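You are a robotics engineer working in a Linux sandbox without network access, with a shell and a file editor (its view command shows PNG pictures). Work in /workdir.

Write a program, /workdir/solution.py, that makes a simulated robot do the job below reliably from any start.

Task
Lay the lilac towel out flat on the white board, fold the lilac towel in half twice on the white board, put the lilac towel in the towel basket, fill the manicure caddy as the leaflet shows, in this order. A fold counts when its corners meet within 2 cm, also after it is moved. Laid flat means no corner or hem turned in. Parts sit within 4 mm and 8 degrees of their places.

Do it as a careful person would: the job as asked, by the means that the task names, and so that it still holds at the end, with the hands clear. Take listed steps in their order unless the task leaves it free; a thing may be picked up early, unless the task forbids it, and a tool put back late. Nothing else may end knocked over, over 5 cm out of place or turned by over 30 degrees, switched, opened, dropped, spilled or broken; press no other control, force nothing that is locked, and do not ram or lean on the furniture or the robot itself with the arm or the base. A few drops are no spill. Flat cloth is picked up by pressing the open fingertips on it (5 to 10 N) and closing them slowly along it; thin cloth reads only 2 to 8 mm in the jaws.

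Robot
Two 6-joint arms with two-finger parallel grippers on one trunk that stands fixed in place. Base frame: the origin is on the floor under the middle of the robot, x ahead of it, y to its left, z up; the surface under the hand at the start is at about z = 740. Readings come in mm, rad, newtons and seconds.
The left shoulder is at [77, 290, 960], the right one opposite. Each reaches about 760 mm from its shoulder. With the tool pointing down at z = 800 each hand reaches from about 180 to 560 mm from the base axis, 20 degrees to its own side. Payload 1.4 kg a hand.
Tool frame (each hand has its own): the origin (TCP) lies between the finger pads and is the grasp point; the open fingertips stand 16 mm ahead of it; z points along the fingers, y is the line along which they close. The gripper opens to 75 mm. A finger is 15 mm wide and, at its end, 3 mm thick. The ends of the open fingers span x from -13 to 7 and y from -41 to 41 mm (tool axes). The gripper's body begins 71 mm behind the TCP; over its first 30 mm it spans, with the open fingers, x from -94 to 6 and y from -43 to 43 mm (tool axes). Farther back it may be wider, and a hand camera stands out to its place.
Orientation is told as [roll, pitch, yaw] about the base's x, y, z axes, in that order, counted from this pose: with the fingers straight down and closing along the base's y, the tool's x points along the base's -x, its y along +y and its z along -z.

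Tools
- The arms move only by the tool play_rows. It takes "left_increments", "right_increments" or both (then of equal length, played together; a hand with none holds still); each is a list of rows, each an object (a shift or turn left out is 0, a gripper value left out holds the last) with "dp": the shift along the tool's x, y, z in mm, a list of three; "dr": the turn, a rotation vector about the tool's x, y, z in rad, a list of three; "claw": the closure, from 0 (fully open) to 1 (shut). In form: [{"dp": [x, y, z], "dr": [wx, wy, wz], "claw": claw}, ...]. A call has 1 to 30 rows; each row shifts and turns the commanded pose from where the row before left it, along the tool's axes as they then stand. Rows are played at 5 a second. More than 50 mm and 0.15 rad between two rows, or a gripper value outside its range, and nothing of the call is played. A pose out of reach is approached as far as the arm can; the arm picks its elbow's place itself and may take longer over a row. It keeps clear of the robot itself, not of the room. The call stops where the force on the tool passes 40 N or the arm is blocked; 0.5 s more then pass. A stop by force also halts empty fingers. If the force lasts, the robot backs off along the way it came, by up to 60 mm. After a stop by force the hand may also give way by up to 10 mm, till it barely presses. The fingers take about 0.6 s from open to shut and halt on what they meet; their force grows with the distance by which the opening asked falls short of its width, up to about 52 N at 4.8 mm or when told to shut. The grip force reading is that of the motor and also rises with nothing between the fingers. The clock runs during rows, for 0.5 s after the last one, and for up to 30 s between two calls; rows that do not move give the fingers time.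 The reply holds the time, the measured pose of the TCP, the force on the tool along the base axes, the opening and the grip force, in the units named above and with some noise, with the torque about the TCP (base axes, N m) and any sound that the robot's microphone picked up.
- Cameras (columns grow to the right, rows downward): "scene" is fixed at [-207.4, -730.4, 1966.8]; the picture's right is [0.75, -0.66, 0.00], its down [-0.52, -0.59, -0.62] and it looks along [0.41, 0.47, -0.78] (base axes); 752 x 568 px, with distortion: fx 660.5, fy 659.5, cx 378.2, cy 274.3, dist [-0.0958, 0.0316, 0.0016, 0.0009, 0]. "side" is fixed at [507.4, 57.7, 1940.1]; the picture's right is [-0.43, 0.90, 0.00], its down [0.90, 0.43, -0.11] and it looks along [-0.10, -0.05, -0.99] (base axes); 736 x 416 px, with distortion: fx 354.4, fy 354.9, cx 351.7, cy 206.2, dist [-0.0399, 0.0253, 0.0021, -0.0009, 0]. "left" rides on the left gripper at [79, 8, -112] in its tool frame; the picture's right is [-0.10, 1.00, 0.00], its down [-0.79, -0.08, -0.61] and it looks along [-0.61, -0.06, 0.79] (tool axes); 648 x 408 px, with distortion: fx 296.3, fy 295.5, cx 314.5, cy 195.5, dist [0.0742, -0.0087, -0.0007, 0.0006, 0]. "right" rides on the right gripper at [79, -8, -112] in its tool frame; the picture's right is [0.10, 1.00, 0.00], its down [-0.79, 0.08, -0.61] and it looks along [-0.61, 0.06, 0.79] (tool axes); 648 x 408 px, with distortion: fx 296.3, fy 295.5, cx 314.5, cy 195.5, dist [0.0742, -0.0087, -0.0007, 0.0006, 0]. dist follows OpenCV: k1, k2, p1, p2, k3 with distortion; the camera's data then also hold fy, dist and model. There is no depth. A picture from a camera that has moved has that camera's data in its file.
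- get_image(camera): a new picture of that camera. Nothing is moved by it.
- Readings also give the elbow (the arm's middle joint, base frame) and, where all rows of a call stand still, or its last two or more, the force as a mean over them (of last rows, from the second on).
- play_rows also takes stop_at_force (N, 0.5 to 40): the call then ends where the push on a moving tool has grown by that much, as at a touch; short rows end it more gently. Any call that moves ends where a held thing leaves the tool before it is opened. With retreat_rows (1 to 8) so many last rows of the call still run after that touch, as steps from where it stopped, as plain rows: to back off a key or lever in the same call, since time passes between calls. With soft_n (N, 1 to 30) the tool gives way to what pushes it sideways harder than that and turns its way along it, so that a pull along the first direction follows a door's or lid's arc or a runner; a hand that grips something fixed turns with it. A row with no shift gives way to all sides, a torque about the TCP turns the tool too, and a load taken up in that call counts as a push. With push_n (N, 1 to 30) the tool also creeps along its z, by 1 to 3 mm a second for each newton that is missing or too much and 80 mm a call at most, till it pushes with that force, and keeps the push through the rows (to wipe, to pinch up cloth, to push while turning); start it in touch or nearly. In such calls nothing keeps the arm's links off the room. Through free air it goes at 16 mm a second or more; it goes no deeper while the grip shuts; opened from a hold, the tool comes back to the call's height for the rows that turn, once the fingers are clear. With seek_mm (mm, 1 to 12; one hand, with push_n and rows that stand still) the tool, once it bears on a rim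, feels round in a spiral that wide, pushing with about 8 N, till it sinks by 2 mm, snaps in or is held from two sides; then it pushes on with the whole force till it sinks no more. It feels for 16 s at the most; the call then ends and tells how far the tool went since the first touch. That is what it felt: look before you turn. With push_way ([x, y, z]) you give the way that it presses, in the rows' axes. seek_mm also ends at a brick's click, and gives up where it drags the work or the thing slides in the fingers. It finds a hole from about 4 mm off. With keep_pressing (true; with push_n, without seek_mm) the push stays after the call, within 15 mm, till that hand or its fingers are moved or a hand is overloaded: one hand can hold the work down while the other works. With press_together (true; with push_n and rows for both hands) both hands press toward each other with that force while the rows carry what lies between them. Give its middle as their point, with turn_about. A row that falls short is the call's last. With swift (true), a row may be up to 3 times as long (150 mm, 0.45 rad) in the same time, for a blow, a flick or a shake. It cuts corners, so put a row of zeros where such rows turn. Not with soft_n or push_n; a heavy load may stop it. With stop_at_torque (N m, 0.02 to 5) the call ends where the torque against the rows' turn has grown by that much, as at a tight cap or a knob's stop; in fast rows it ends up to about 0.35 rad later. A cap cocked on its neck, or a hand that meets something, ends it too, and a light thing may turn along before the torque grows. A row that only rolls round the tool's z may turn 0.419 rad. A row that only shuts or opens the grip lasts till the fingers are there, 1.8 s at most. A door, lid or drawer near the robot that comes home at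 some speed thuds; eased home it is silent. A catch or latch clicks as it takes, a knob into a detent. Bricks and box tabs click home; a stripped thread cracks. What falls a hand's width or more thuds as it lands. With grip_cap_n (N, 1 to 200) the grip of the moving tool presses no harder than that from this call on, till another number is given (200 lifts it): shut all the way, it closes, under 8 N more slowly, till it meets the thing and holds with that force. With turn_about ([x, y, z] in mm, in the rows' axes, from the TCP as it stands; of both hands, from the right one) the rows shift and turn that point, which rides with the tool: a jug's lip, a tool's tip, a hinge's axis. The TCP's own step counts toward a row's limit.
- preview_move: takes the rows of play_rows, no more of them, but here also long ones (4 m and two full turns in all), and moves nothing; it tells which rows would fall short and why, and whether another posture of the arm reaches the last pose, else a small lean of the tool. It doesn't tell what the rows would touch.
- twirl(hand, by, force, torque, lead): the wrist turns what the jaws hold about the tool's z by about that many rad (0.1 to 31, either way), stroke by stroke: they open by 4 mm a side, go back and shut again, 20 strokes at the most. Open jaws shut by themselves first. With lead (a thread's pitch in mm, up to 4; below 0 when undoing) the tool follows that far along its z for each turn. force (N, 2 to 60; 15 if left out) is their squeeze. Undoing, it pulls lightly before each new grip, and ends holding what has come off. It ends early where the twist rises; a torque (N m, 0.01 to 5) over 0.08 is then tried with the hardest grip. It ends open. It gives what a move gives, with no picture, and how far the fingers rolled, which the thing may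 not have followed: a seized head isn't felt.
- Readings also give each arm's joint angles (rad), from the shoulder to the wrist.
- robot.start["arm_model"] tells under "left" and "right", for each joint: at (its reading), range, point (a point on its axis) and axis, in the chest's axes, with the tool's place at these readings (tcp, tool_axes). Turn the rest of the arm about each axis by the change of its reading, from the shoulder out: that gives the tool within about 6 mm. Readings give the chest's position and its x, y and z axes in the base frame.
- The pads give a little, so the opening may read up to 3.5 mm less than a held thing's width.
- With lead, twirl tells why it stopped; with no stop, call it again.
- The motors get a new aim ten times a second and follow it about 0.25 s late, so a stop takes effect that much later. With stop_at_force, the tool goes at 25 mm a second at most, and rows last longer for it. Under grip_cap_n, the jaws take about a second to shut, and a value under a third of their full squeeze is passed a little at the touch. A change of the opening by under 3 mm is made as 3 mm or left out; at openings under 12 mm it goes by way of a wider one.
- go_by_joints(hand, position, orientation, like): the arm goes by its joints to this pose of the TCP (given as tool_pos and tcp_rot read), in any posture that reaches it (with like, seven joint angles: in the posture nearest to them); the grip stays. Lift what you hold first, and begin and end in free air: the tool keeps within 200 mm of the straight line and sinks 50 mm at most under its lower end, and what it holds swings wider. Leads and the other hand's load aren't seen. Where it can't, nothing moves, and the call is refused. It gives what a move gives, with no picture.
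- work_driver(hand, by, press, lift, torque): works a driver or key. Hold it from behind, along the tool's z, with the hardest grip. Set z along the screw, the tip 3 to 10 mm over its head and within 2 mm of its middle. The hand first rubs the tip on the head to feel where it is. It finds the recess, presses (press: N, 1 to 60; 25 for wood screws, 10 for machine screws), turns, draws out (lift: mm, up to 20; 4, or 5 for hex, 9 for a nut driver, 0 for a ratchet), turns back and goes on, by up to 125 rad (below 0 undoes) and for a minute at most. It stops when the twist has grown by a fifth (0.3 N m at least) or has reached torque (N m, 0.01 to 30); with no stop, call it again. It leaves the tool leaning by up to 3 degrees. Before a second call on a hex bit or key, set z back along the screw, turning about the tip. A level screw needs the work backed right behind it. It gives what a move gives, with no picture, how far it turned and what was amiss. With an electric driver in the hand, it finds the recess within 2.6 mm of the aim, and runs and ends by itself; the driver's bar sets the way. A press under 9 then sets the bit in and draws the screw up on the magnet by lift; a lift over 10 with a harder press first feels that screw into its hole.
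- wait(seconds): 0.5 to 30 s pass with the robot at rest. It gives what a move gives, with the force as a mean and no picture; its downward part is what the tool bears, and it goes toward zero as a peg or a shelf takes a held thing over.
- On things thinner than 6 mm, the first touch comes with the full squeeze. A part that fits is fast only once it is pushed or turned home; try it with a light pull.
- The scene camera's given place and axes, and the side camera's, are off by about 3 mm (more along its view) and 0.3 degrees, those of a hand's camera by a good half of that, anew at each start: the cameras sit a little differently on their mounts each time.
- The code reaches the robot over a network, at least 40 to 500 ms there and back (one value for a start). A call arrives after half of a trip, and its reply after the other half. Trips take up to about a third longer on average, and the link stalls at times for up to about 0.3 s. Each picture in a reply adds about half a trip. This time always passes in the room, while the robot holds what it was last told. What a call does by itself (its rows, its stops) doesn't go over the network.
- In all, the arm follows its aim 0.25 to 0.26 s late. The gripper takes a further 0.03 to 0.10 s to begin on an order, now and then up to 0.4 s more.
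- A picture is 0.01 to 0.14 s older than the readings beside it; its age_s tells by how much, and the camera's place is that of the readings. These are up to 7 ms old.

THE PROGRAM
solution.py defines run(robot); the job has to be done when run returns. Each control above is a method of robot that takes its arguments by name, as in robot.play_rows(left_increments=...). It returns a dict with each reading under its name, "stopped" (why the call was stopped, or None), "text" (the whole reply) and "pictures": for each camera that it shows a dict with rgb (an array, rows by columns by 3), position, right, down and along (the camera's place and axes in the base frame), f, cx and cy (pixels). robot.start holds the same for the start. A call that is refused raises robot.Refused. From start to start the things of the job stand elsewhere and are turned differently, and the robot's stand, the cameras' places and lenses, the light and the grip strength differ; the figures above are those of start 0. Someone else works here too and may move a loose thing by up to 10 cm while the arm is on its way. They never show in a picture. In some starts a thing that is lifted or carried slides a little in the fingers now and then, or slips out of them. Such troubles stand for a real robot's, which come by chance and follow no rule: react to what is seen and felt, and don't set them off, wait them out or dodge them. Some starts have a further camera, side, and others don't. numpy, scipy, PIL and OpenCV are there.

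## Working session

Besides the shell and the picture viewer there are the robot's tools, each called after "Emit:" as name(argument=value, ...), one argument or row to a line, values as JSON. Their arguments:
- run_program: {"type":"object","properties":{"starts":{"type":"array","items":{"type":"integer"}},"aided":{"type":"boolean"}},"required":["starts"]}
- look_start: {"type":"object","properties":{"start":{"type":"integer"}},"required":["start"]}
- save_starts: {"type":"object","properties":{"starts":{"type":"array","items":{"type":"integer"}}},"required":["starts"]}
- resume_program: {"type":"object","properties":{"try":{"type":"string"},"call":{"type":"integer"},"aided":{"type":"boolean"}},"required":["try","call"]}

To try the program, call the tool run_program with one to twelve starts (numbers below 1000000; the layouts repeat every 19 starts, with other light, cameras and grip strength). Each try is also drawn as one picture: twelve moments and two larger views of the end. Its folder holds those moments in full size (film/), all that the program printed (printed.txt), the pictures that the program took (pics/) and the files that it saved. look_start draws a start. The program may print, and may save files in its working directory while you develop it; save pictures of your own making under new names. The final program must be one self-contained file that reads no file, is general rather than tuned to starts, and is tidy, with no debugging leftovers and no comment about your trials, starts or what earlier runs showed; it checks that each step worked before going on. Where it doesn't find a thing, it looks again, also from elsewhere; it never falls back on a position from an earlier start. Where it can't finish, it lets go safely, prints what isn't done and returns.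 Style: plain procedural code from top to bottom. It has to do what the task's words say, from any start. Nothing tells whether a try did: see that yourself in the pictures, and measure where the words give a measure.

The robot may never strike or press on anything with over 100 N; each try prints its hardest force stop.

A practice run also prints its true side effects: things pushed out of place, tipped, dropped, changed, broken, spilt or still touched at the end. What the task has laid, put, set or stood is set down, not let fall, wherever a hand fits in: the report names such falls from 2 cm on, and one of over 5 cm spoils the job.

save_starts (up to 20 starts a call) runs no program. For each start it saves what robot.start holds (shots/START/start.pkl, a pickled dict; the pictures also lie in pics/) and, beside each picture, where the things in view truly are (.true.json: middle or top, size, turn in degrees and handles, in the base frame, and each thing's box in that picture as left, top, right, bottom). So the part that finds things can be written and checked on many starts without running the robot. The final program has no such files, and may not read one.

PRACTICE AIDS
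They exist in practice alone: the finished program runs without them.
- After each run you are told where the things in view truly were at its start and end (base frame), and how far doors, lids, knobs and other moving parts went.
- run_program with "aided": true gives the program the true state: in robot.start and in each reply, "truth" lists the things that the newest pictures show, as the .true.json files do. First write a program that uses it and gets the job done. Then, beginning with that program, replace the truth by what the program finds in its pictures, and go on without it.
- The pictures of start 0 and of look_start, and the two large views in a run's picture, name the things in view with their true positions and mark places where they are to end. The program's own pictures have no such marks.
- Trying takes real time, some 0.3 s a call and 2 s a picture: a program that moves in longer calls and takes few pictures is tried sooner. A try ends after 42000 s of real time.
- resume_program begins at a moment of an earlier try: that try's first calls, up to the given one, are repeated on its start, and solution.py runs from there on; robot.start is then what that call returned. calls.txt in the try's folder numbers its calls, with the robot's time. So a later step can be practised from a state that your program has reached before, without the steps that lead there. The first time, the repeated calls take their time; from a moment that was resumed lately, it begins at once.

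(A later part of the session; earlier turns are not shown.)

```bash
cd /workdir; cat src/62_flatten*
```

```text
# ---------------------------------------------------------------- laying the towel out flat
#
# Held by the two corners of one hem, the towel hangs open and can be laid down flat. Where no such two corners
# show, one hand draws the towel out over the board: its last end is a corner, and so is the one across from that.

DIAGONAL_SPAN = 365.0


def flat_place(st):
    """Where the middle of the flat towel belongs, in the board's axes: on the board, and clear of the robot's shelf."""
    return np.array([np.clip(395.0 - pose_of(st, "board")[0], -23.0, 33.0), 0.0])


def rated_corners(st, towel):
    """The outline's corners, each with the chance that it is one of the towel's own."""
    corners = towel_corners(towel)
    for corner in corners:
        corner.like = max(corner.like, 0.4 * (towel.area > 0.92 * TOWEL_LONG * TOWEL_SHORT and abs(corner.opening - np.pi / 2) < 0.3))
        hinted = [sure for place, sure in st.hints if norm(corner.place - place) < 40 and corner.opening < 2.0]
        corner.sure = max(corner.like, 0.12 * np.exp(-corner.opening), *hinted)
        corner.luck = np.exp(st.random.normal(0, 0.03 * st.rounds))
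    return corners


def plan_corner(st, hand, corner, toward):
    """The best pinch at a corner for a pull toward this way, or None.

    Of the cloth in the fingers, lead is to face the other hand, or crease if the towel is laid on its other face.
    """
    hem, other = corner.sides[np.argsort(-corner.sides @ toward)]
    by_hem = hem @ toward > corner.inward @ toward
    options = [(0.2, corner.place, corner.inward, CORNER_DEPTH)]
    if by_hem and corner.like > 0.3:
        options.append((0.0, corner.place + HEM_INSET * hem, square_to(hem, other), HEM_DEPTH))
    grips = []
    for cost, edge, inward, depth in options:
        lead, crease = (hem, square_to(inward, hem - other)) if by_hem else (inward, inward)
        grip = plan_pinch(st, hand, edge, inward, depth, corner.place if corner.like > 0.5 else None, facing=crease * by_hem)
        if grip is not None:
            grip.cost, grip.sure, grip.lead, grip.crease = grip.cost + cost, corner.sure, lead, crease
            grips.append(grip)
    return min(grips, key=lambda grip: grip.cost, default=None)


def cost_of_both(st, grips):
    """The cost of two pinches at once; without end if one is out of reach or the arms would meet."""
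    if None in grips.values() or arms_apart(st, {hand: pinch_pose(grip, 20) for hand, grip in grips.items()}) < 15:
        return np.inf
    return sum(grip.cost for grip in grips.values())


def hem_shows(towel, a, b):
    """From 0 to 1: how plainly an edge runs all the way between two corners, with nothing lying across it."""
    share, across = np.linspace(0.22, 0.92, 36)[:, None], square_to(b - a, (0, 1))
    slope = np.abs(np.tensordot(across, np.gradient(towel.shade - towel.mask, CELL), 1))
    first, last, bulge = [grid.ravel() for grid in np.meshgrid(*[np.arange(-reach, reach + 1, 3.0) for reach in (21, 9, 15)])]
    aside = (1 - share) * first + share * last + 4 * share * (1 - share) * bulge
    paths = read_map(towel, ndimage.maximum_filter(slope, 2), a + share[..., None] * (b - a) + aside[..., None] * across)
    grain = np.median(slope[towel.mask]) + 0.001
    return np.clip(np.percentile(paths, 12, axis=0).max() / grain - 1.3, 0, 1)


def pair_worth(towel, a, b):
    """What it is worth to hold these two corners: most those of a long hem, least those of a diagonal."""
    span = norm(a.place - b.place)
    if span < 190:
        return 0.0
    shows, chance = hem_shows(towel, a.place, b.place), a.sure * b.sure
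    odds = 1 + 6 * shows * np.exp(-(min(abs(span - TOWEL_SHORT + 8), abs(span - TOWEL_LONG + 8)) / 25) ** 2)
    worth = np.interp(span, (190, 240, 290, 320, 385, 400), (0.0, 0.65, 0.65, 1.0, 1.0, 0.0)) * (0.25 + 0.75 * shows)
    return chance * odds / (1 + chance * (odds - 1)) * max(worth, 0.25 * (span > 340)) * a.luck * b.luck


def best_pair(st, towel, corners):
    """Pinches for both hands at the likely ends of a hem, or None."""
    best = (0.17, None)
    for left in corners:
        for right in corners:
            way = right.place - left.place
            worth = pair_worth(towel, left, right) * (0.6 + 0.2 * (left.like + right.like)) * (way[1] < -0.25 * norm(way))
            if worth > best[0]:
                grips = {"left": plan_corner(st, "left", left, way), "right": plan_corner(st, "right", right, -way)}
                best = max(best, (worth * np.exp(-0.2 * cost_of_both(st, grips)), grips), key=lambda item: item[0])
    return best[1]


def best_turn(st, towel):
    """For an open towel that lies crosswise: pinches near the ends of a diagonal and the angle to turn it by; or None."""
    box = cv2.boxPoints(cv2.minAreaRect(outline(towel)[0].astype(np.float32))).astype(float)
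    along = square_to(min(box[1] - box[0], box[2] - box[1], key=norm), (1, 0))
    if towel.area < 0.85 * TOWEL_LONG * TOWEL_SHORT or along[0] < 0.75:
        return None
    best, left = (np.inf, None), square_to(along, (0, 1))
    for offset in (130, -130, 90, -90):
        grips = {hand: plan_pinch(st, hand, box.mean(0) + SIDE[hand] * (offset * along + TOWEL_SHORT / 2 * left),
                                  -SIDE[hand] * left, HEM_DEPTH) for hand in HANDS}
        angle = pose_of(st, "board")[2] + np.sign(offset) * np.pi / 2 - bearing(along)
        best = min(best, (cost_of_both(st, grips) + abs(angle) - abs(offset) / 30, (grips, angle)), key=lambda item: item[0])
    return best[1]


def way_to_place(st, towel):
    """The towel's middle, and the way from there to where it belongs."""
    middle = at_height(towel.grid[towel.mask].mean(0), BOARD_Z)
    return middle, placed(pose_of(st, "board"), [*flat_place(st), BOARD_Z]) - middle


def best_slide(st, towel):
    """For an open towel that lies out of place: a pinch at the side that is to lead it back; or None."""
    edge, (middle, shift) = outline(towel)[0], way_to_place(st, towel)
    if towel.area < 0.8 * TOWEL_LONG * TOWEL_SHORT or norm(shift) < 30:
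        return None
    index = (unit(edge - middle[:2]) @ shift[:2]).argmax()
    inward = square_to(edge[(index + 8) % len(edge)] - edge[index - 8], -shift[:2])
    grips = {hand: plan_pinch(st, hand, edge[index], inward, HEM_DEPTH) for hand in HANDS}
    hand = min((hand for hand in HANDS if grips[hand]), key=lambda hand: grips[hand].cost, default=None)
    return hand and {hand: grips[hand]}


def best_single(st, towel, corners, anywhere):
    """A pinch for one hand at the likeliest corner or, if asked for or where none is in reach, anywhere on the towel."""
    options = [(corner.sure * corner.luck, hand, plan_corner(st, hand, corner, corner.inward)) for corner in corners for hand in HANDS]
    inside = towel.grid[ndimage.binary_erosion(towel.mask, iterations=12)]
    for spot in st.random.permutation(inside)[:6]:
        for hand in HANDS:
            inward = heading(azimuth(hand, spot) + np.pi / 2)
            grip = plan_pinch(st, hand, spot - 20 * inward, inward, CORNER_DEPTH)
            if grip is not None:
                grip.sure = 0.0
            options.append((10.0 if anywhere else 0.005, hand, grip))
    options = [(worth * np.exp(-0.5 * grip.cost + 0.15 * SIDE[hand]), {hand: grip}) for worth, hand, grip in options if grip is not None]
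    if not options:
        raise GiveUp("the towel is out of reach")
    return max(options, key=lambda item: item[0])[1]


def turned(grip, way, to):
    """The pinch's axes, turned about the upright so that this way of the cloth in it points that way."""
    return turn(2, bearing(to) - bearing(way)) @ grip.axes


def draw_out(st, hand):
    """Let the towel hang from one hand, then trail it over the board to that hand's side, keeping hold."""
    grip, board = st.grips[hand], pose_of(st, "board")
    begin = np.array([np.clip(board[0] - 110, 280, 350), board[1] - 140 * SIDE[hand]])
    end = np.array([np.clip(board[0] + 130, 520, 610), board[1] + 190 * SIDE[hand]])
    axes, tip = turned(grip, grip.inward, begin - end), tip_now(st, hand)
    grip.lead = grip.crease = grip.inward
    park(st, [OTHER[hand]])
    over = at_height((tip[:2] + board[:2]) / 2, max(tip[2], 1000))
    if not carry(st, {hand: [(over, pose_now(st, hand)[1]), (at_height(begin, 1190), axes)]}, 35):
        return False
    way = [(at_height(begin + share * (end - begin), z), axes) for share, z in ((0.12, 1130), (0.5, 980), (0.85, 860), (1, 815))]
    return carry(st, {hand: way}, 25)


def second_corner(st, hand):
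    """While the other hand holds the towel: a pinch for this one at another corner than it has just left, or None."""
    left_at = tip_now(st, hand)[:2]
    other, tip, points = st.grips[OTHER[hand]], tip_now(st, OTHER[hand]), board_points(st)
    towel = towel_map(st, look_over(st, hand, points[norm(points[:, :2] - tip[:2]) > 170]))
    edge, raised = outline(towel)[0], tip[2] > BOARD_Z + 40
    if not len(edge):
        return None
    st.hints = [(edge[norm(edge - tip[:2]).argmax()], 0.45)] * int(raised)
    held = SimpleNamespace(place=tip[:2] + (45 if raised else 25) * unit(tip[:2] - edge.mean(0)), sure=0.9, luck=1.0)
    best = (0.05, None)
    for corner in rated_corners(st, towel):
        worth = pair_worth(towel, held, corner) * (other.sure > 0.3)
        if raised and corner.sure > 0.4 and norm(corner.place - tip[:2]) > 310:
            worth = max(worth, 0.09)
        grip = plan_corner(st, hand, corner, held.place - corner.place) if worth > best[0] else None
        if grip is not None and arms_apart(st, {hand: pinch_pose(grip, 20), OTHER[hand]: pose_now(st, OTHER[hand])}) > 15:
            best = max(best, (worth * np.exp(-0.3 * grip.cost), grip if raised or norm(corner.place - left_at) > 70 else None), key=lambda item: item[0])
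    return best[1]


def spread_out(st):
    """Lift the towel by both hands, pull its hem straight and lay it down from the board's near end to its far end.

    Gives the span between the hands, or zero if the towel was lost.
    """
    grips, board = dict(st.grips), pose_of(st, "board")
    tips = {hand: tip_now(st, hand) for hand in HANDS}
    way, middle = (tips["left"] - tips["right"])[:2], (tips["left"] + tips["right"])[:2] / 2
    axes = {hand: turned(grip, grip.lead if SIDE[hand] * cross(grip.lead, grip.inward) < 0 else grip.crease,
                         -SIDE[hand] * heading(board[2] + np.pi / 2)) for hand, grip in grips.items()}
    ahead, aside = flat_place(st)

    def ways(half, *spots):
        return {hand: [(placed(board, [x, aside + SIDE[hand] * half, z]), axes[hand]) for x, z in spots] for hand in HANDS}

    half, hang = np.clip(norm(way) / 2 - 15, 95, 145), np.clip(430.0 - board[0], -60, 60)
    swing, centre = wrap(board[2] + np.pi / 2 - bearing(way)), placed(board, [hang, aside, 0])[:2]
    lift = {hand: [(at_height(middle + share * (centre - middle) + SIDE[hand] * reach * heading(bearing(way) + share * swing), z),
                    axes[hand] if share > 0.6 else turn(2, share * swing) @ pose_now(st, hand)[1])
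                   for share, reach, z in ((0, norm(way) / 2 - 10, 880), (0.35, half, 1000), (0.7, half, 1060), (1, half, 1080))] for hand in HANDS}
    if not carry(st, lift, 30):
        return 0.0
    for half in np.arange(half + 15, 240, 12.5):
        if not carry(st, ways(half, (hang, 1080)), 10):
            return 0.0
        span = norm(tip_now(st, "left") - tip_now(st, "right"))
        if 2 * half - span > 14:
            break
    length, end = TOWEL_SHORT - 30, ahead + TOWEL_SHORT / 2 - 40
    if span < 285:
        length, end, aside = TOWEL_LONG - 30, min(end + 102, 668 - board[0], 195), np.clip(-board[1], -50, 30)
    spots = [(end - back, BOARD_Z + up) for back, up in ((length + 25, length + 60), (length + 12, length + 10),
                                                         (0.65 * length, 0.69 * length), (0.22 * length, 0.26 * length), (0, 10))]
    if not carry(st, ways(span / 2 + 2, spots[0]), 25) or not carry(st, ways(span / 2 + 2, *spots[1:]), 20):
        return 0.0
    sure, beyond = (0.85, (0, 28)) if span > DIAGONAL_SPAN else (0.55, (20, 20))
    st.hints = [(tip_now(st, hand)[:2] + turn(2, board[2])[:2, :2] @ (beyond[0], SIDE[hand] * beyond[1]), sure) for hand in HANDS]
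    return span


def turn_round(st, towel, angle):
    """Slide the open towel round on the board, and to its place."""
    grips, (middle, shift) = dict(st.grips), way_to_place(st, towel)
    carry(st, {hand: [(at_height(middle + share * shift + 1.01 * turn(2, share * angle) @ (grip.tip - middle), BOARD_Z + 14),
                       turn(2, share * angle) @ grip.axes) for share in np.linspace(0, 1, 9)] for hand, grip in grips.items()}, 16)
    st.hints = []


def work_toward_hem(st):
    """Go from the present hold to one at the two ends of a hem, and spread the towel by that."""
    lying = False
    for _ in range(4):
        if len(st.grips) == 1:
            hand = next(iter(st.grips))
            second = (lying or draw_out(st, hand)) and second_corner(st, OTHER[hand])
            if not second or not pinch(st, {OTHER[hand]: second}):
                return
        span = spread_out(st)
        lying = span > DIAGONAL_SPAN
        if lying:
            let_go(st, ["right" if st.grips["left"].sure > 0.3 else "left"])
            grip, = st.grips.values()
            grip.lead, grip.crease, grip.sure = grip.inward, grip.inward, 0.9
        elif span > 0:
            brush_out(st, heading(pose_of(st, "board")[2]))
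        if len(st.grips) != 1:
            return


def open_up(st, towel):
    """One round of opening the towel; it ends with the hands empty. Rounds that gain nothing lead to a fresh start."""
    st.rounds += 1
    st.stale, st.widest = (st.stale + 1) * (towel.area < st.widest + 3000), max(st.widest, towel.area)
    corners = rated_corners(st, towel)
    grips, angle = best_turn(st, towel) or (best_pair(st, towel, corners), None)
    if grips is None:
        grips, angle = best_slide(st, towel), 0.0
    if grips is None or st.stale > 3:
        grips, angle = best_single(st, towel, corners, st.rounds % 8 == 0), None
        st.widest = 0.0
    if not pinch(st, grips):
        lay_back(st)
    elif angle is not None:
        turn_round(st, towel, angle)
    else:
        work_toward_hem(st)
    set_down(st)


def set_down(st):
    """Lower the hands that hold the towel to the board, let go, and take all hands up."""
    low = {hand: [(at_height(tip_now(st, hand), BOARD_Z + 20), pose_now(st, hand)[1])] for hand in st.grips if tip_now(st, hand)[2] > BOARD_Z + 30}
    if low:
        carry(st, low, 20)
    hands = [hand for hand in HANDS if hand in st.grips or tip_now(st, hand)[2] < 800]
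    if hands:
        let_go(st, hands)
```

```bash
cd /workdir; cat src/64_fold* src/90_run*; cat dev/trial.py dev/e12.py
```

```text
# ---------------------------------------------------------------- folding the towel and putting it away

# Flat, halved and quartered: the sides along the board's x and y, and the height of the outline.
SHAPES = (((TOWEL_SHORT + 3, TOWEL_LONG + 3), CLOTH_Z), ((140.0, TOWEL_LONG), 753.0), ((143.0, 186.0), 762.0))

# In the second fold the inner ply runs ahead of the outer one; the first fold leaves it short by as much.
PLY_LEAD = {"left": -11.0, "right": 4.0}


def arc(begin, end, axes, shares):
    """Spots on the arch over which a hem is carried from begin to just above end."""
    rise = 0.4 * norm((end - begin)[:2]) * np.interp(shares, (0, 0.25, 0.5, 0.8, 1), (0, 0.68, 1, 0.55, 0.1))
    return [(begin + share * (end - begin) + up * UP, axes) for share, up in zip(shares, rise)]


def fold_over(st, targets, offsets, pulls, height, z):
    """Carry the pinched hems over to where they meet the target corners, as the cameras find those.

    offsets lead from each target to the fingertips' last place; pulls first draw the whole towel along.
    A free hand takes the last look, from beyond the corner, where the lowest ply makes the outline.
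    """
    grips = dict(st.grips)
    begins = {hand: grip.tip + at_height(pulls[hand], 0) for hand, grip in grips.items()}
    targets = {hand: targets[hand] + pulls[hand] for hand in grips}

    def arcs(*shares):
        return {hand: arc(begins[hand], at_height(targets[hand] + offsets[hand], BOARD_Z + height), grip.axes, shares)
                for hand, grip in grips.items()}

    if not carry(st, {hand: [(begins[hand] + at_height(15 * grip.inward, 50), grip.axes)] + arcs(0.3, 0.5)[hand]
                      for hand, grip in grips.items()}, 14):
        return False
    for within, shares in ((45, (0.8, 0.95)), (20, (1.0,))):
        for hand, grip in grips.items():
            view, level = look_at_board(st, hand), z
            if OTHER[hand] not in grips and shares[0] == 1:
                about = at_height(targets[hand] + 40 * grip.inward + rectangle((150, 190)), BOARD_Z)
                view, level = look_over(st, OTHER[hand], about, [], 300.0), CLOTH_Z + 2
                park(st, [OTHER[hand]])
            found = corner_near(towel_map(st, view, level), targets[hand], within)
            if found is not None and unit(view.place - at_height(found, level))[2] > 0.6:
                targets[hand] = found
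        if not carry(st, arcs(*shares), 12):
            return False
    settle(st, {hand: leaning(st, hand, *way[0], round_the_board(st)) for hand, way in arcs(1.0).items()}, 2.0, 2)
    return carry(st, {hand: [(at_height(targets[hand] + offsets[hand], BOARD_Z + height), grip.axes)] for hand, grip in grips.items()}, 8)


def fold_forward(st, corners):
    """Both hands lay the near hem on the far one, where they reach it well."""
    board, grips, hems = pose_of(st, "board"), {}, {}
    if local_to(board, (corners[0, "left"] + corners[1, "left"]) / 2)[1] > 197:
        return False
    for hand in HANDS:
        near, far = corners[0, hand], corners[1, hand]
        hems[hand] = unit(corners[0, OTHER[hand]] - near)
        grips[hand] = plan_pinch(st, hand, near + HEM_INSET * hems[hand], square_to(hems[hand], far - near), HEM_DEPTH, near)
    if None in grips.values():
        return False
    if not pinch(st, grips):
        lay_back(st)
        return True
    far_hem = max(500.0 - board[0], -24.0) + 8
    pull = min(far_hem - np.mean([local_to(board, corners[1, hand])[0] for hand in HANDS]), 0) * heading(board[2])
    offsets = {}
    for hand, grip in grips.items():
        hem = unit(corners[1, OTHER[hand]] - corners[1, hand])
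        offsets[hand] = ((grip.tip[:2] - grip.corner) @ hems[hand] - PLY_LEAD[hand]) * hem - (HEM_DEPTH - 2) * square_to(hem, grip.inward)
    if fold_over(st, {hand: corners[1, hand] for hand in HANDS}, offsets, {hand: pull for hand in HANDS}, 17, CLOTH_Z + 3):
        brush_out(st, grips["left"].inward)
    else:
        lay_back(st)
    return True


def fold_across(st, corners):
    """The left hand lays the left end on the right one."""
    hem = unit(corners[1, "right"] - corners[1, "left"])
    end = unit(corners[0, "left"] - corners[1, "left"])
    grip = plan_pinch(st, "left", corners[1, "left"] + 55 * end, hem, 55.0, corners[1, "left"], 6.0, 9.0)
    if grip is None:
        return False
    if not pinch(st, {"left": grip}, 9.0, 25.0):
        lay_back(st)
        return True
    back = square_to(hem, end)
    offset = ((grip.tip[:2] - grip.corner) @ back - 3) * back - 53 * hem
    left, right = local_to(pose_of(st, "board"), np.array([grip.edge, corners[1, "right"]]))[:, 1]
    out_of_reach = norm(corners[1, "right"] + offset - arm_base("left")[:2]) - 530
    pull = -np.clip(max(out_of_reach, -170 - right), 0, BOARD_SIZE[1] / 2 + 35 - left) * hem
    if fold_over(st, {"left": corners[1, "right"]}, {"left": offset}, {"left": pull}, 30, SHAPES[1][1] + 3):
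        let_go(st, ["left"], 45.0, -hem, ((0, 20), (45, 40), (60, 80)))
    else:
        lay_back(st)
    return True


def basket_in(st, view):
    """The basket's pose, or None: its wicker walls are rough and dark from foot to rim."""
    board, walls = pose_of(st, "board"), 1.0
    light = np.log(view.soft.sum(-1))
    for z in (BOARD_Z + 6, BASKET_RIM - 20, BASKET_RIM - 6):
        grid = level_grid(board[:2] - (330, 720), board[:2] + (300, -60), 2.0, z)
        pixels = project(view, grid)
        level = sample(light, pixels)
        rough = cv2.GaussianBlur(np.abs(level - cv2.medianBlur(level, 5)), (0, 0), 1.5)
        dark = np.log(0.5 * st.white.sum()) - cv2.GaussianBlur(level, (0, 0), 1.0)
        walls = np.minimum(walls, in_sight(view, pixels) * np.clip(np.minimum(rough / 0.012, 1 + dark / 0.2), 0, 1))
    fit, pose = best_rectangle(walls, grid, BASKET_SIZE, ((-15, -3, 1), (6, 22, -0.5), (-42, -26, -0.5)), np.radians(np.arange(-90, 90, 3)))
    st.flaws = fit
    return pose if fit > 0.33 else None


def basket_points(pose):
    return placed(pose, level_grid((-160, -140), (161, 141), 40, BASKET_RIM).reshape(-1, 3))


def find_basket(st):
    """Look for the basket to the right of the board."""
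    park(st, ["left"])
    views, st.basket = [], None
    for ahead, aside in ((-40, -390), (-40, -390), (60, -480), (-120, -480)):
        views.append(look_over(st, "right", basket_points([*placed(pose_of(st, "board"), [ahead, aside, 0])[:2], 0.0]), views))
        st.basket = basket_in(st, views[-1])
        if st.basket is not None:
            return
    raise GiveUp("the towel basket is not to be seen")


def put_away(st, corners):
    """The right hand takes the folded towel by its open end, so that its corners stay together, and lays it in the basket."""
    find_basket(st)
    end = corners[0, "right"] - corners[1, "right"]
    inward = square_to(end, corners[1, "left"] - corners[1, "right"])
    grip = plan_pinch(st, "right", corners[1, "right"] + 45 * unit(end), inward, 56.0, None, 15.0, 9.0, rock=1.6)
    if grip is None:
        return False
    move_folded(st, grip, SHAPES[2][0][1], st.basket, 0.0)
    return True


def move_folded(st, grip, size, pose, drag):
    length, inward = size - grip.depth + 10, at_height(grip.inward, 0)
    if not pinch(st, {"right": grip}, 10.0, 45.0) or not carry(st, {"right": [(grip.tip + ahead * inward + up * UP, grip.axes)
                                                                              for ahead, up in ((0.3 * length, 0.7 * length), (0.7 * length, length + 80))]}, 16):
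        lay_back(st)
        return
    way = at_height(heading(pose[2]), 0)
    axes = turned(grip, grip.inward, way)
    last = at_height(pose, BOARD_Z + 24) + way * (grip.depth - size / 2 - 5)
    spots = [(last + ahead * way + up * UP, axes) for ahead, up in ((length + drag, length + 70), (length + drag, length - 5),
                                                                  (0.65 * length + 0.6 * drag, 0.7 * length), (0.2 * length, 0.3 * length), (4, 14), (0, 0))]
    if carry(st, {"right": spots[:1]}, 22) and carry(st, {"right": spots[1:]}, 12):
        let_go(st, ["right"], 45.0, -way[:2], ((20, 6), (26, 30), (26, 80)))
    else:
        lay_back(st)


def in_basket(st):
    """Whether the towel lies within the basket, still in its folded shape."""
    views = []
    while len(views) < 3:
        views.append(look_over(st, "right", basket_points(st.basket), views))
        if as_rectangle(st, views[-1], *SHAPES[2], st.basket + [0, 0, np.pi / 2], BASKET_SIZE[::-1] - 8):
            return True
    return False


def shape_of(st, towel, reached):
    """The towel's stage and corners, or None. Where a fold's outline does not fit, look again from elsewhere."""
    views = [towel.view]
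    for hand in ("left", None):
        for stage in range(reached, -1, -1):
            corners = as_rectangle(st, views[-1], *SHAPES[stage], pose_of(st, "board"))
            if corners is not None:
                return stage, corners
        if hand and reached > 0:
            edge = outline(towel)[0][::8]
            points = at_height(np.r_[edge + 45 * unit(edge - edge.mean(0)), (edge + edge.mean(0)) / 2], CLOTH_Z)
            hand = "left" if edge[:, 1].mean() > 40 else "right"
            park(st, [OTHER[hand]])
            views.append(look_over(st, hand, points, views, 400.0))
    return None


def tend_towel(st):
    """Look at the towel and take the step that its shape calls for, till it lies folded in the basket."""
    steps, reached = (fold_forward, fold_across, put_away), 0
    for _ in range(30):
        towel = see_towel(st)
        note_white(st, [towel.view])
        stage, corners = shape_of(st, towel, reached) or (None, None)
        if corners is not None and steps[stage](st, corners):
            if stage == 2 and in_basket(st):
                return
            reached, st.rounds, st.widest, st.hints = min(stage + 1, 2), 0, 0.0, []
        else:
            reached = 0
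            open_up(st, towel)
    raise GiveUp("the towel does not get flat and folded")


# ---------------------------------------------------------------- the job

def start_state(robot):
    start = robot.start
    st = SimpleNamespace(robot=robot, reply=start, camera={}, aim={}, seen_at={}, adrift={hand: False for hand in HANDS})
    st.bottles, st.in_hand, st.white = leaflet_order(), None, np.array([220.0, 205.0, 185.0])
    st.grips, st.hints, st.missed, st.random = {}, [], np.zeros(2), np.random.default_rng(0)
    st.rounds, st.stale, st.widest, st.basket = 0, 0, 0.0, None
    st.belief = np.zeros(52)
    st.doubt = np.diag(np.r_[ARM_SIGMA, ARM_SIGMA, [100.0, 100.0, 1.0] * 2] ** 2)
    for hand in HANDS:
        place, axes = read_pose(start, hand)
        view = raw_view(hand, start["pictures"][hand] if hand in start.get("pictures", {})
                        else robot.get_image(camera=hand)["pictures"][hand])
        view.place, view.axes = axes.T @ (view.place - place), axes.T @ view.axes
        st.camera[hand] = view
        st.aim[hand] = st.seen_at[hand] = joints_for(hand, place, axes)
    return st


def let_go_safely(st):
    """Put down whatever the hands hold and take them out of the way."""
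    try:
        set_down(st)
        if st.in_hand is not None:
            bottle, plan = st.in_hand
            plan.put = plan.take
            stand_bottle(st, bottle, plan, bottle.foot)
        park(st, HANDS)
    except (GiveUp, st.robot.Refused) as trouble:
        print("The hands could not be cleared:", trouble)


def run(robot):
    st = start_state(robot)
    undone = ["flatten, fold and put away the towel", "fill the manicure caddy"]
    try:
        locate_board(st, [make_view(st, name, picture) for name, picture in robot.start["pictures"].items()])
        for step in (tend_towel, fill_caddy):
            step(st)
            park(st, HANDS)
            undone.pop(0)
        print("The towel lies folded in its basket and the caddy is filled.")
    except (GiveUp, robot.Refused) as trouble:
        print(f"Stopped: {trouble}. Not done: {'; '.join(undone)}.")
        let_go_safely(st)
BASE = dict(depth=45., thick=12., lean=0.45, inset=50., force=10., margin=9., rel=18., drag=0., out=20., high=80., pin=5., over=0.)
def about_mean(st):
    c = own_corners(st); l = local_to(pose_of(st, 'board'), c); return l - l.mean(0), c[:, 2] - BOARD_Z
def spread(l): return int(round(norm(l[:, None] - l[None]).max()))
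def phase(st, tag, grip, order):
    tip, R = tip_now(st, 'right'), pose_now(st, 'right')[1]; inw = at_height(grip.inward, 0); F = np.array([inw, np.cross(inw, UP), UP])
    say('   ', tag, 'z%d lean%.2f w%.0f' % (tip[2] - 745, R[:, 2] @ inw, st.reply['right_grip_width']), ' '.join(str(ints(F @ (p - tip))).replace(' ', '') for p in own_corners(st)[order]))
def trial(st, name, P, order):
    b = pose_of(st, 'board'); before = about_mean(st); box = mine(st, towel_truth(st)['corners'])[:, :2]
    ways = unit(box - np.roll(box, 1, 0)); ways = ways[np.abs(ways @ heading(b[2] + np.pi / 2)) > 0.8]
    inward = unit((ways * np.sign(ways[:, 1:])).sum(0)) if len(ways) else heading(b[2] + np.pi / 2)
    end = square_to(inward, (-1, 0)); c = own_corners(st)[:, :2]
    corner = ((c @ inward).min() - 2) * inward + ((c @ end).min() - 1) * end
    width = P['depth'] + P['margin']
    grip = plan_pinch(st, 'right', corner + P['inset'] * end, inward, P['depth'], None, P['thick'], P['margin'], rock=P['lean'] * width / P['thick'])
    n0 = len(st.robot.log)
    if grip is None: say('TRIAL no plan', name); return False
    if not pinch(st, {'right': grip}, P['force'], 35.0): say('TRIAL failed pinch', name); lay_back(st); return True
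    phase(st, 'up  ', grip, order)
    length, way = 186 - grip.depth + 10, at_height(inward, 0)
    carry(st, {'right': [(grip.tip + ahead * way + up * UP, grip.axes) for ahead, up in ((0.3 * length, 0.7 * length), (0.7 * length, length + P['high']))]}, 16)
    way = at_height(heading(b[2] + np.pi / 2), 0); axes = turned(grip, grip.inward, way)
    last = placed(b, [np.clip(480 - b[0], -30, 100), -100, BOARD_Z + P['rel']]); drag = P['drag']
    spots = [(last + ahead * way + up * UP, axes) for ahead, up in ((length + drag, length + 70), (length + drag, length - 5),
                                                                  (0.65 * length + 0.6 * drag, 0.7 * length), (0.2 * length, 0.3 * length), (P['over'], 22), (0, 0))]
    if not carry(st, {'right': spots}, 13): say('TRIAL lost', name); lay_back(st); return False
    back = copy.copy(grip); back.inward, back.axes, back.rock = way[:2], axes, 1.0
    back.edge = tip_now(st, 'right')[:2] - (grip.depth - 3) * way[:2]
    phase(st, 'laid', back, order)
    if P['pin']:
        pushes = [pressing('right', joints_to_read(st, 'right', *pinch_pose(back, 1, shut)), -P['pin'] * UP) for shut in np.linspace(1, 0, 9)]
        shift_aims(st, {'right': pushes[0]})
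        play(st, {'right': pushes[1:]}, {'right': np.linspace(st.reply['right_grip_width'], grip.width, 9)[1:]}); phase(st, 'open', back, order)
        st.grips = {}
        go(st, {'right': [tip_pose(tip_now(st, 'right') + up * UP - out * way, axes) for out, up in ((0, 15), (P['out'], 25), (P['out'] + 6, 70))]}, 14)
    else:
        let_go(st, ['right'], 45., -way[:2], ((20, 6), (26, 30), (26, 70)))
    after = about_mean(st)
    say('TRIAL', name, '#%d' % n0, spread(before[0]), '->', spread(after[0]), 'was', ints(before[0][order]), 'd', ints((after[0] - before[0])[order]), 'z', ints(after[1][order]))
    st.robot.save()
    return spread(after[0]) <= 32
def ply_order(st):
    return np.argsort(about_mean(st)[1])
CAP = 660
trace_bottles(); trace_cloth(CAP - 110)
VARIANTS = [{}, dict(depth=36., lean=0.7, inset=45.), dict(lean=0.7, inset=35., thick=13.), dict(depth=42., thick=15., lean=0.6, inset=45., force=15., pin=8.)]
COUNT = [0]
ORDER = []
_fa = fold_across
def fold_across(st, corners):
    c = own_corners(st); l = local_to(pose_of(st, 'board'), c)
    right, left = [k for k in np.argsort(c[:, 2]) if l[k, 1] < 0], [k for k in np.argsort(c[:, 2]) if l[k, 1] >= 0]
    ORDER[:] = right + left[::-1]
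    return _fa(st, corners)
def put_away(st, corners):
    while st.reply['t'] < CAP - 35:
        n = (START + COUNT[0]) % len(VARIANTS); COUNT[0] += 1
        if not trial(st, 'V%d' % n, {**BASE, **VARIANTS[n]}, np.array(ORDER)):
            if st.reply['t'] > CAP - 300: raise GiveUp('spoilt')
            return False
    raise Late()
_fs = fill_socket
def fill_socket(st, b):
    if st.reply['t'] > CAP - 40: raise Late()
    return _fs(st, b)
def bottles(st):
    park(st, HANDS)
    try: fill_caddy(st)
    except (Late, GiveUp) as e: say('bottles stopped', repr(e))
def body(st):
    locate_board(st, [make_view(st, n, p) for n, p in st.robot.start['pictures'].items()])
    try: tend_towel(st)
    except (Late, GiveUp) as e: say('cloth stopped', repr(e))
    set_down(st)
    if st.reply['t'] < CAP - 100: bottles(st)
def run(robot): experiment(robot, body)
```

```bash
cd /workdir; cat dev/rig.py dev/e7.py dev/mk.sh dev/show.sh dev/res.sh dev/build.py; cat dev/load.py
```

```text
# ======== experiment rig (development only)
import os, pickle, time, copy, traceback
np.set_printoptions(precision=1, suppress=True, linewidth=200)
RUN = int(os.path.basename(os.getcwd()).split('_')[0]) if os.path.basename(os.getcwd())[0].isdigit() else int(os.environ.get('RUN', 0))
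START = int(os.getcwd().split('_start')[-1].split('_')[0]) if '_start' in os.getcwd() else 0


class Logged:
    def __init__(self, robot):
        self.robot, self.start, self.Refused, self.log, self.st, self.truth, self.tag = robot, robot.start, robot.Refused, [], None, robot.start.get('truth'), ''
        self.known = {}
        self.t0 = time.time()
        self.note(robot.start)

    def note(self, r):
        for t in r.get('truth') or []:
            if 'centre' in t: self.known[t['name']] = t

    def __getattr__(self, name):
        def call(**kw):
            r = getattr(self.robot, name)(**kw)
            self.note(r)
            keep = {k: v for k, v in r.items() if k not in ('pictures', 'truth')}
            keep['pictures'] = {c: {k: v for k, v in p.items() if k != 'rgb'} for c, p in (r.get('pictures') or {}).items()}
            self.log.append(dict(n=len(self.log) + 1, call=name, kw=kw, tag=self.tag, r=keep, real=time.time() - self.t0, truth=dict(self.known),
                                 aim=dict(self.st.aim) if self.st else None, belief=self.st.belief.copy() if self.st else None,
                                 doubt=self.st.doubt.astype(np.float32) if self.st and name == 'get_image' else None,
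                                 seen_at=dict(self.st.seen_at) if self.st else None))
            if r.get('stopped') or 'out of reach' in r.get('text', ''):
                say("   !! call", len(self.log), self.tag, r.get('stopped'), [l for l in r['text'].split(chr(10)) if 'reach' in l])
            return r
        return call

    def save(self):
        pickle.dump(self.log, open('log.pkl', 'wb'))


def mine(st, p):
    """A true place in my frame (by the board)."""
    b = st.robot.known['white board']
    p = np.asarray(p, float)
    return placed(pose_of(st, 'board'), at_height(local_to(np.array([*b['centre'][:2], np.radians(b['yaw'] + 90)]), p), p[..., 2]))


def own_corners(st):
    return mine(st, st.robot.known['lilac towel']['own_corners'])


def tell(st, tag, hands=()):
    st.robot.tag = tag
    t = st.robot.known.get('lilac towel', {})
    s = '%s #%d t=%.0f real=%.0f open=%s' % (tag, len(st.robot.log), st.reply['t'], time.time() - st.robot.t0, t.get('lies_open'))
    for h in hands:
        p, R = pose_now(st, h)
        s += ' | %s %s w=%.1f F=%s' % (h[0], p, st.reply[h + '_grip_width'], st.reply[h + '_force'])
        if t:
            c = (own_corners(st) - p) @ R
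            k = norm(c).argmin()
            s += ' corner%d in tool %s' % (k, c[k])
    say(s)


def resumed(robot):
    """The state that an earlier try had at the call from which this one goes on."""
    import glob
    here = robot.start
    for d in sorted(glob.glob('/workdir/runs/*_start%d' % START) + glob.glob('/workdir/runs/*_start%d_*' % START), reverse=True):
        if not os.path.exists(d + '/log.pkl') or os.path.samefile(d, '.'): continue
        L = pickle.load(open(d + '/log.pkl', 'rb'))
        for i, l in enumerate(L):
            r = l['r']
            if 't' in r and abs(r['t'] - here['t']) < 0.6 and all(norm(np.subtract(r[h + '_tool_pos'], here[h + '_tool_pos'])) < 1.5 for h in HANDS):
                say('resumed from', d, l['n'], r['t'], here['t'])
                first = pickle.load(open(d + '/start.pkl', 'rb'))
                st = start_state(SimpleNamespace(start=first))
                shots = [e for e in L if e['doubt'] is not None]
                st.doubt = ([e for e in shots if e['n'] > l['n']] or shots[-1:])[0]['doubt'].astype(float)
                st.robot, st.reply, st.belief, st.aim, st.seen_at = robot, here, l['belief'].copy(), dict(l['aim']), dict(l['seen_at'])
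                robot.known = {**l['truth'], **robot.known}
                return st, first
    raise SystemExit('no such moment')


def experiment(robot, body):
    robot = Logged(robot)
    if robot.start['t'] > 0.5:
        st, first = resumed(robot)
    else:
        st, first = start_state(robot), robot.start
    robot.st = st
    pickle.dump({k: ({c: {**p, 'rgb': np.zeros(p['rgb'].shape, np.uint8)} for c, p in v.items() if c in HANDS} if k == 'pictures' else v) for k, v in first.items()}, open('start.pkl', 'wb'))
    try:
        body(st)
    except Exception:
        say(traceback.format_exc())
    finally:
        robot.save()


def say(*a):
    with open('res.txt', 'a') as f: print(*a, file=f)
print_ = print



DEPTH = [0]
def trace(name, after=None, before=None):
    """Log each call of a function of the program."""
    inner = globals()[name]
    def outer(st, *a, **k):
        n0, t0, tag = len(st.robot.log), st.reply['t'], st.robot.tag
        label = ' '.join([name] + [x if isinstance(x, str) else x.name for x in a if isinstance(x, str) or hasattr(x, 'socket')])
        st.robot.tag = label
        if before: say('  ' * DEPTH[0] + '> ' + label, before(st, *a, **k))
        DEPTH[0] += 1
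        try: r = inner(st, *a, **k)
        finally: DEPTH[0] -= 1; st.robot.tag = tag
        try: extra = after(st, r, *a, **k) if after else r
        except Exception as e: extra = 'log failed %r' % e
        if extra != 'quiet': say('  ' * DEPTH[0] + label, '#%d-%d t=%.0f+%.0f' % (n0, len(st.robot.log), t0, st.reply['t'] - t0), extra)
        if DEPTH[0] <= 1: st.robot.save()
        return r
    globals()[name] = outer


def ints(x): return np.round(x).astype(int).tolist()
def r1(x): return np.round(x, 1).tolist()
NAMES={'remover':'remover bottle','cuticle oil':'cuticle oil bottle','hand cream':'hand cream pot','base coat':'base coat bottle','red lacquer':'red lacquer bottle','plum lacquer':'plum lacquer bottle','top coat':'top coat bottle'}
def true_foot(st,b):
    t=st.robot.known[NAMES[b.name]]; return np.array([*t['centre'][:2],t['centre'][2]-b.height/2])
def true_hole(st,b):
    c=st.robot.known['manicure caddy']; return placed([*c['centre'][:2],np.radians(c['yaw'])],at_height(b.socket,CADDY_Z))
def rel(st,b): return r1(true_foot(st,b)-true_hole(st,b)), st.robot.known[NAMES[b.name]]['tilt']


def trace_bottles():
    trace('locate_board', lambda st, r, v: r1(pose_of(st, 'board')[:2] - st.robot.known['white board']['centre'][:2]))
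    trace('survey_kit', lambda st, r: (r1(pose_of(st, 'caddy')[:2] - mine(st, st.robot.known['manicure caddy']['centre'])[:2]),
          [None if b.foot is None else int(norm((b.foot - mine(st, true_foot(st, b)))[:2])) for b in st.bottles]))
    trace('take_bottle', lambda st, r, b, p, t: (r, 'hold', p.hold, 'lean %.2f tilt %.1f' % (np.arccos(-p.take[2, 2]), p.tilt), st.reply['left_grip_width'], st.reply['left_grip_force']))
    trace('look_with_bottle', lambda st, r, b, p, *a: (bool(r), 'mid', r1(held_pose(st, p)[0] + b.height / 2 * (held_pose(st, p)[1] - UP) - socket_of(st, b, CADDY_Z)), 'true', rel(st, b)))
    trace('release_bottle', lambda st, r, b, p: 'quiet', lambda st, b, p: (r1(held_pose(st, p)[0] - socket_of(st, b, CADDY_Z)), rel(st, b)))
    trace('seat_bottle', lambda st, r, b, p: (r, rel(st, b)))
    trace('stand_bottle', lambda st, r, b, *a: rel(st, b))
    trace('in_socket', lambda st, r, b, v: 'quiet' if r else (len(v), rel(st, b)))
    trace('fill_socket', lambda st, r, b: '')
    trace('fill_caddy', lambda st, r: [rel(st, b) for b in st.bottles])


def towel_truth(st): return st.robot.known.get('lilac towel', {})
def near_true(st, p):
    d = norm(own_corners(st)[:, :2] - np.asarray(p)[:2]); return '%d:%d' % (d.argmin(), d.min())
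def in_tool(st, h):
    p, R = pose_now(st, h); c = (own_corners(st) - p) @ R; k = norm(c).argmin()
    return '%s w%.1f c%d%s' % (h[0], st.reply[h + '_grip_width'], k, ints(c[k]))
def on_board(st): return [ints(at_height(local_to(pose_of(st, 'board'), c), c[2] - BOARD_Z)) for c in own_corners(st)]
def gaps(st):
    c = own_corners(st); d = norm(c[:, None, :2] - c[None, :, :2]); e = norm(c[:, None] - c[None])
    return 'pairs %s spread %d (3d %d)' % (sorted(ints(np.sort(d, 1)[:, 1])), d.max(), e.max())
def flaws(st): return {k: round(float(v), 1) for k, v in st.flaws.items() if v >= 0.9} if isinstance(getattr(st, 'flaws', 0), dict) else ''


class Late(Exception): pass


def trace_cloth(limit=1e9):
    def seen(st, r, *a):
        return 'open %s area %.2f' % (towel_truth(st).get('lies_open'), r.area / 100300), ['%.2f@%s' % (c.like, near_true(st, c.place)) for c in towel_corners(r) if c.like > 0.1]
    inner = globals()['see_towel']
    def limited(st, *a):
        if st.reply['t'] - st.robot.start['t'] > limit: raise Late()
        return inner(st, *a)
    globals()['see_towel'] = limited
    trace('see_towel', seen)
    trace('shape_of', lambda st, r, towel, reached: (r and r[0], flaws(st), on_board(st)) if r or reached or towel.area > 90000 else 'quiet')
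    trace('open_up', lambda st, r, t: 'quiet')
    trace('pinch', lambda st, r, grips, *a: (r, ['%s %.2f d%d' % (in_tool(st, h), getattr(g, 'sure', 1), g.depth) for h, g in grips.items()]))
    trace('draw_out', lambda st, r, h: (r, in_tool(st, h)))
    trace('second_corner', lambda st, r, h: r and '%.2f@%s' % (r.sure, near_true(st, r.edge)))
    trace('spread_out', lambda st, r: ('span %d' % r, [in_tool(st, h) for h in HANDS]))
    trace('lay_back', lambda st, r: '')
    trace('turn_round', lambda st, r, t, a: ('%.2f' % a, on_board(st)))
    trace('fold_over', lambda st, r, *a: (r, [in_tool(st, h) for h in st.grips], gaps(st)))
    for name in ('fold_forward', 'fold_across', 'put_away'): trace(name, lambda st, r, c: (r, gaps(st), on_board(st)))
    trace('find_basket', lambda st, r: ('fit %.2f' % st.flaws, r1(st.basket[:2] - mine(st, st.robot.known["towel basket"]['centre'])[:2])))
    trace('in_basket', lambda st, r: (r, flaws(st), gaps(st), ints(own_corners(st)[:, 2])))
    trace('tend_towel', lambda st, r: 'TOWEL DONE')
trace_bottles(); trace_cloth(380)
def body(st):
    locate_board(st,[make_view(st,n,p) for n,p in st.robot.start['pictures'].items()])
    try: tend_towel(st)
    except (Late, GiveUp) as e: say('cloth stopped', repr(e)); return
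    park(st,HANDS)
    if st.reply['t']<0: fill_caddy(st); park(st,HANDS)
def run(robot): experiment(robot,body)
#!/bin/bash
# mk.sh experiment.py : solution.py = src + rig + experiment
cd /workdir; cat dev/rig.py "$@" > /tmp/extra.py; python3 dev/build.py /tmp/extra.py; python3 -m py_compile solution.py
#!/bin/sh
# show.sh RUN starts...
r=$1; shift
for k in "$@"; do echo "== $k"; sed -e 's/np.True_/T/; s/np.False_/F/; s/True/T/g; s/False/F/g; s/see_towel/SEE/; s/second_corner/2nd/; s/draw_out/draw/; s/spread_out/spread/; s/array//g' /workdir/runs/${r}_start$k/res.txt | tr -d "'" | sed 's/, /,/g; s/^ *//; s/ t=\([0-9]*\)+[0-9]*/ \1/' | grep -v "^locate\|^fold_over\|^find_basket\|^draw.*(T" | cut -c1-150; done
#!/bin/sh
for r in "$@"; do echo "== $r"; sed 's/, /,/g; s/^ *//' /workdir/runs/${r}_start*/res.txt | tr -d "'" | grep -v "^pinch\|^resumed" | cut -c1-170; done; date
import glob,sys
def source(upto='99'):
    return ''.join(open(f).read() for f in sorted(glob.glob('/workdir/src/*.py')) if f.split('/')[-1][:2]<=upto)
if __name__=='__main__':
    s=source(sys.argv[2] if len(sys.argv)>2 else '99')
    open('/workdir/dev/core.py','w').write(s)
    if len(sys.argv)>1:
        open('/workdir/solution.py','w').write(s+(open(sys.argv[1]).read() if sys.argv[1]!='-' else ''))
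# rebuild views from a try's log
import sys,pickle,glob,json,os; sys.path.insert(0,'/workdir/dev')
from core import *
from mont import mont
np.set_printoptions(precision=1,suppress=True,linewidth=200)
class Try:
    def __init__(s,d):
        s.d=d; s.L=pickle.load(open(d+'/log.pkl','rb')); k=int(d.rstrip('/').split('_start')[-1]); s.k=k
        pics={c:s.picture('%s/pics/000_%s.png'%(d,c)) for c in ('left','right','scene','side') if os.path.exists('%s/pics/000_%s.png'%(d,c))}
        if os.path.exists(d+'/start.pkl'): start=pickle.load(open(d+'/start.pkl','rb'))
        else: start=pickle.load(open(f'/workdir/shots/{k}/start.pkl','rb'))
        s.start=start; s.st=start_state(SimpleNamespace(start=start))
        files=sorted(glob.glob(d+'/pics/*.png'),key=lambda f:int(os.path.basename(f).split('_')[0])); files=[f for f in files if not os.path.basename(f).startswith('000')]
        s.shots=[i for i,l in enumerate(s.L) if l['call']=='get_image']
        s.file=dict(zip(s.shots,files))
    def picture(s,f):
        p=json.load(open(f[:-4]+'.json')); p['rgb']=cv2.imread(f)[:,:,::-1].copy(); return p
    def view(s,i):
        """view of log entry i, with the calibration as it was after that picture"""
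        l=s.L[i]; st=s.st; nxt=s.L[min(i+1,len(s.L)-1)]
        st.reply=[e['r'] for e in s.L[:i] if 't' in e['r']][-1] if any('t' in e['r'] for e in s.L[:i]) else s.start
        st.belief=nxt['belief'].copy(); st.seen_at=dict(nxt['seen_at']); st.doubt=l['doubt'].astype(float); st.aim=dict(l['aim'])
        c=l['kw']['camera']; p=dict(l['r']['pictures'][c]); p['rgb']=cv2.imread(s.file[i])[:,:,::-1].copy()
        v=make_view(st,c,p)
        if i==len(s.L)-1 and c in HANDS: v=register(st,v,'board',board_edges,(28,12,5,3),40) or v
        return v
    def mine(s,i,p):
        b=s.L[i]['truth']['white board']; p=np.asarray(p,float)
        return placed(pose_of(s.st,'board'),at_height(local_to(np.array([*b['centre'][:2],np.radians(b['yaw']+90)]),p),p[...,2]))
    def corners(s,i): return s.mine(i,s.L[i]['truth']['lilac towel']['own_corners'])
def ortho(v,B,z=748,step=1.0,half=(240,280)):
    g=level_grid(B[:2]-half,B[:2]+half,step,z); px=project(v,g)
    im=sample(v.rgb,px)[...,::-1]*(0.5+0.5*in_sight(v,px))[...,None]
    return np.ascontiguousarray(im[::-1,::-1]).astype(np.uint8), (lambda p: np.stack([g[-1,-1,1]-np.asarray(p)[...,1],g[-1,-1,0]-np.asarray(p)[...,0]],-1)/step)
```

```bash
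cd /workdir; grep -c "^fold_across" runs/0{14,15,16,17,18,19,20,21,22,23,24}_start*/res.txt 2>/dev/null | grep -v ":0" | awk -F'[/_]' '{print $2}' | sort | uniq -c; python3 - <<'E'
import pickle
L=pickle.load(open('/workdir/runs/024_start133/log.pkl','rb'))
print(L[200]['truth']['lilac towel'])
for l in L:
    if l['tag'].startswith(('fold_across','fold_over')) or (l['tag']=='pinch' and 0): print(l['n'],l['tag'],l['call'],l['kw'].get('camera'),l['r'].get('t'),[ (k[0],len(v)) for k,v in l['kw'].items() if 'incr' in k])
E
sh dev/show.sh 024 133 | grep -A3 "fold_"; cat dev/t47.py
```

```text
{'name': 'lilac towel', 'centre': [457.0, -93.0, 759.0], 'corners': [[398.0, -184.0, 748.0], [515.0, -189.0, 762.0], [517.0, 9.0, 765.0], [383.0, -10.0, 765.0]], 'top_z': 780.0, 'own_corners': [[515.0, -189.0, 762.0], [538.0, -138.0, 748.0], [504.0, -194.0, 750.0], [510.0, -192.0, 757.0]], 'lies_open': 0.28}
61 fold_over play_rows None 143.7 [('l', 17), ('r', 17)]
62 fold_over get_image left None []
63 fold_over get_image right None []
64 fold_over play_rows None 147.8 [('l', 14), ('r', 14)]
65 fold_over get_image left None []
66 fold_over get_image right None []
67 fold_over play_rows None 149.9 [('l', 4), ('r', 4)]
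68 fold_over play_rows None 151.2 [('l', 3), ('r', 3)]
69 fold_over play_rows None 152.4 [('l', 3)]
70 fold_over play_rows None 154.3 [('l', 6), ('r', 6)]
84 fold_over play_rows None 193.9 [('l', 18)]
85 fold_over get_image left None []
86 fold_over play_rows None 198.3 [('l', 17)]
87 fold_over get_image left None []
88 fold_over play_rows None 201.2 [('r', 9)]
89 fold_over get_image right None []
90 fold_over play_rows None 204.0 [('r', 9)]
91 fold_over play_rows None 205.7 [('l', 5)]
92 fold_over play_rows None 207.0 [('l', 3)]
93 fold_over play_rows None 208.3 [('l', 3)]
94 fold_over play_rows None 210.4 [('l', 7)]
95 fold_across play_rows None 216.5 [('l', 3)]
96 fold_across play_rows None 219.8 [('l', 13)]
fold_forward #51-72 122 (T,pairs [1,1,18,18] spread 366 (3d 366),[[24,189,4],[31,-176,3],[31,-175,18],[32,174,8]])
SEE #72-75 164 (open 0.51 area 0.52,[0.53@1:135,0.75@2:10,0.27@3:12,0.45@0:127])
shape_of #75-75 173 (1,{},[[24,189,4],[31,-176,3],[31,-175,18],[32,174,8]])
pinch #75-83 173 (T,[l w6.2 c0[-29,19,21] 1.00 d55])
fold_across #75-96 173 (T,pairs [2,2,7,13] spread 18 (3d 23),[[39,-109,23],[41,-122,3],[43,-121,9],[36,-127,17]])
SEE #96-99 220 (open 0.27 area 0.29,[0.60@0:181])
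shape_of #99-99 226 (2,{},[[39,-109,23],[41,-122,3],[43,-121,9],[36,-127,17]])
pinch #99-106 226 (T,[r w7.8 c3[-29,-1,0] 1.00 d36])
from load import *
# ortho views of the towel after a given step: t47.py RUN tag [starts]
run,tag=sys.argv[1:3]; ims=[]
ds=[f'/workdir/runs/{run}_start{k}' for k in sys.argv[3:]] or sorted(glob.glob(f'/workdir/runs/{run}_start*'))
for d in ds:
    T=Try(d); st=T.st; L=T.L
    for i,l in enumerate(L):
        if l['tag']=='see_towel' and L[i-1]['tag']==tag:
            j=[m for m in T.shots if m>i]
            if not j: continue
            j=j[0]; v=T.view(j); c=T.corners(j); m=c.mean(0)[:2]
            m=m+([-50,0] if tag=='fold_forward' else [-55,80])
            im,f=ortho(v,m,755,1.0,(110,210) if tag=='fold_forward' else (110,135))
            g=im.astype(np.float32); g=np.clip((g-np.median(g[80:140,100:170].reshape(-1,3),0))*1.8+150,0,255).astype(np.uint8)
            for p in c: cv2.circle(g,tuple(np.int32(f(p))),1,(0,160,0),-1)
            cv2.putText(g,'%d #%d'%(T.k,j+1),(3,210),0,0.5,(0,0,200),1); ims.append(g)
h,w=ims[0].shape[:2]; mont(ims,'/workdir/v/m1.png',3 if tag=='fold_forward' else 5,w,h)
```

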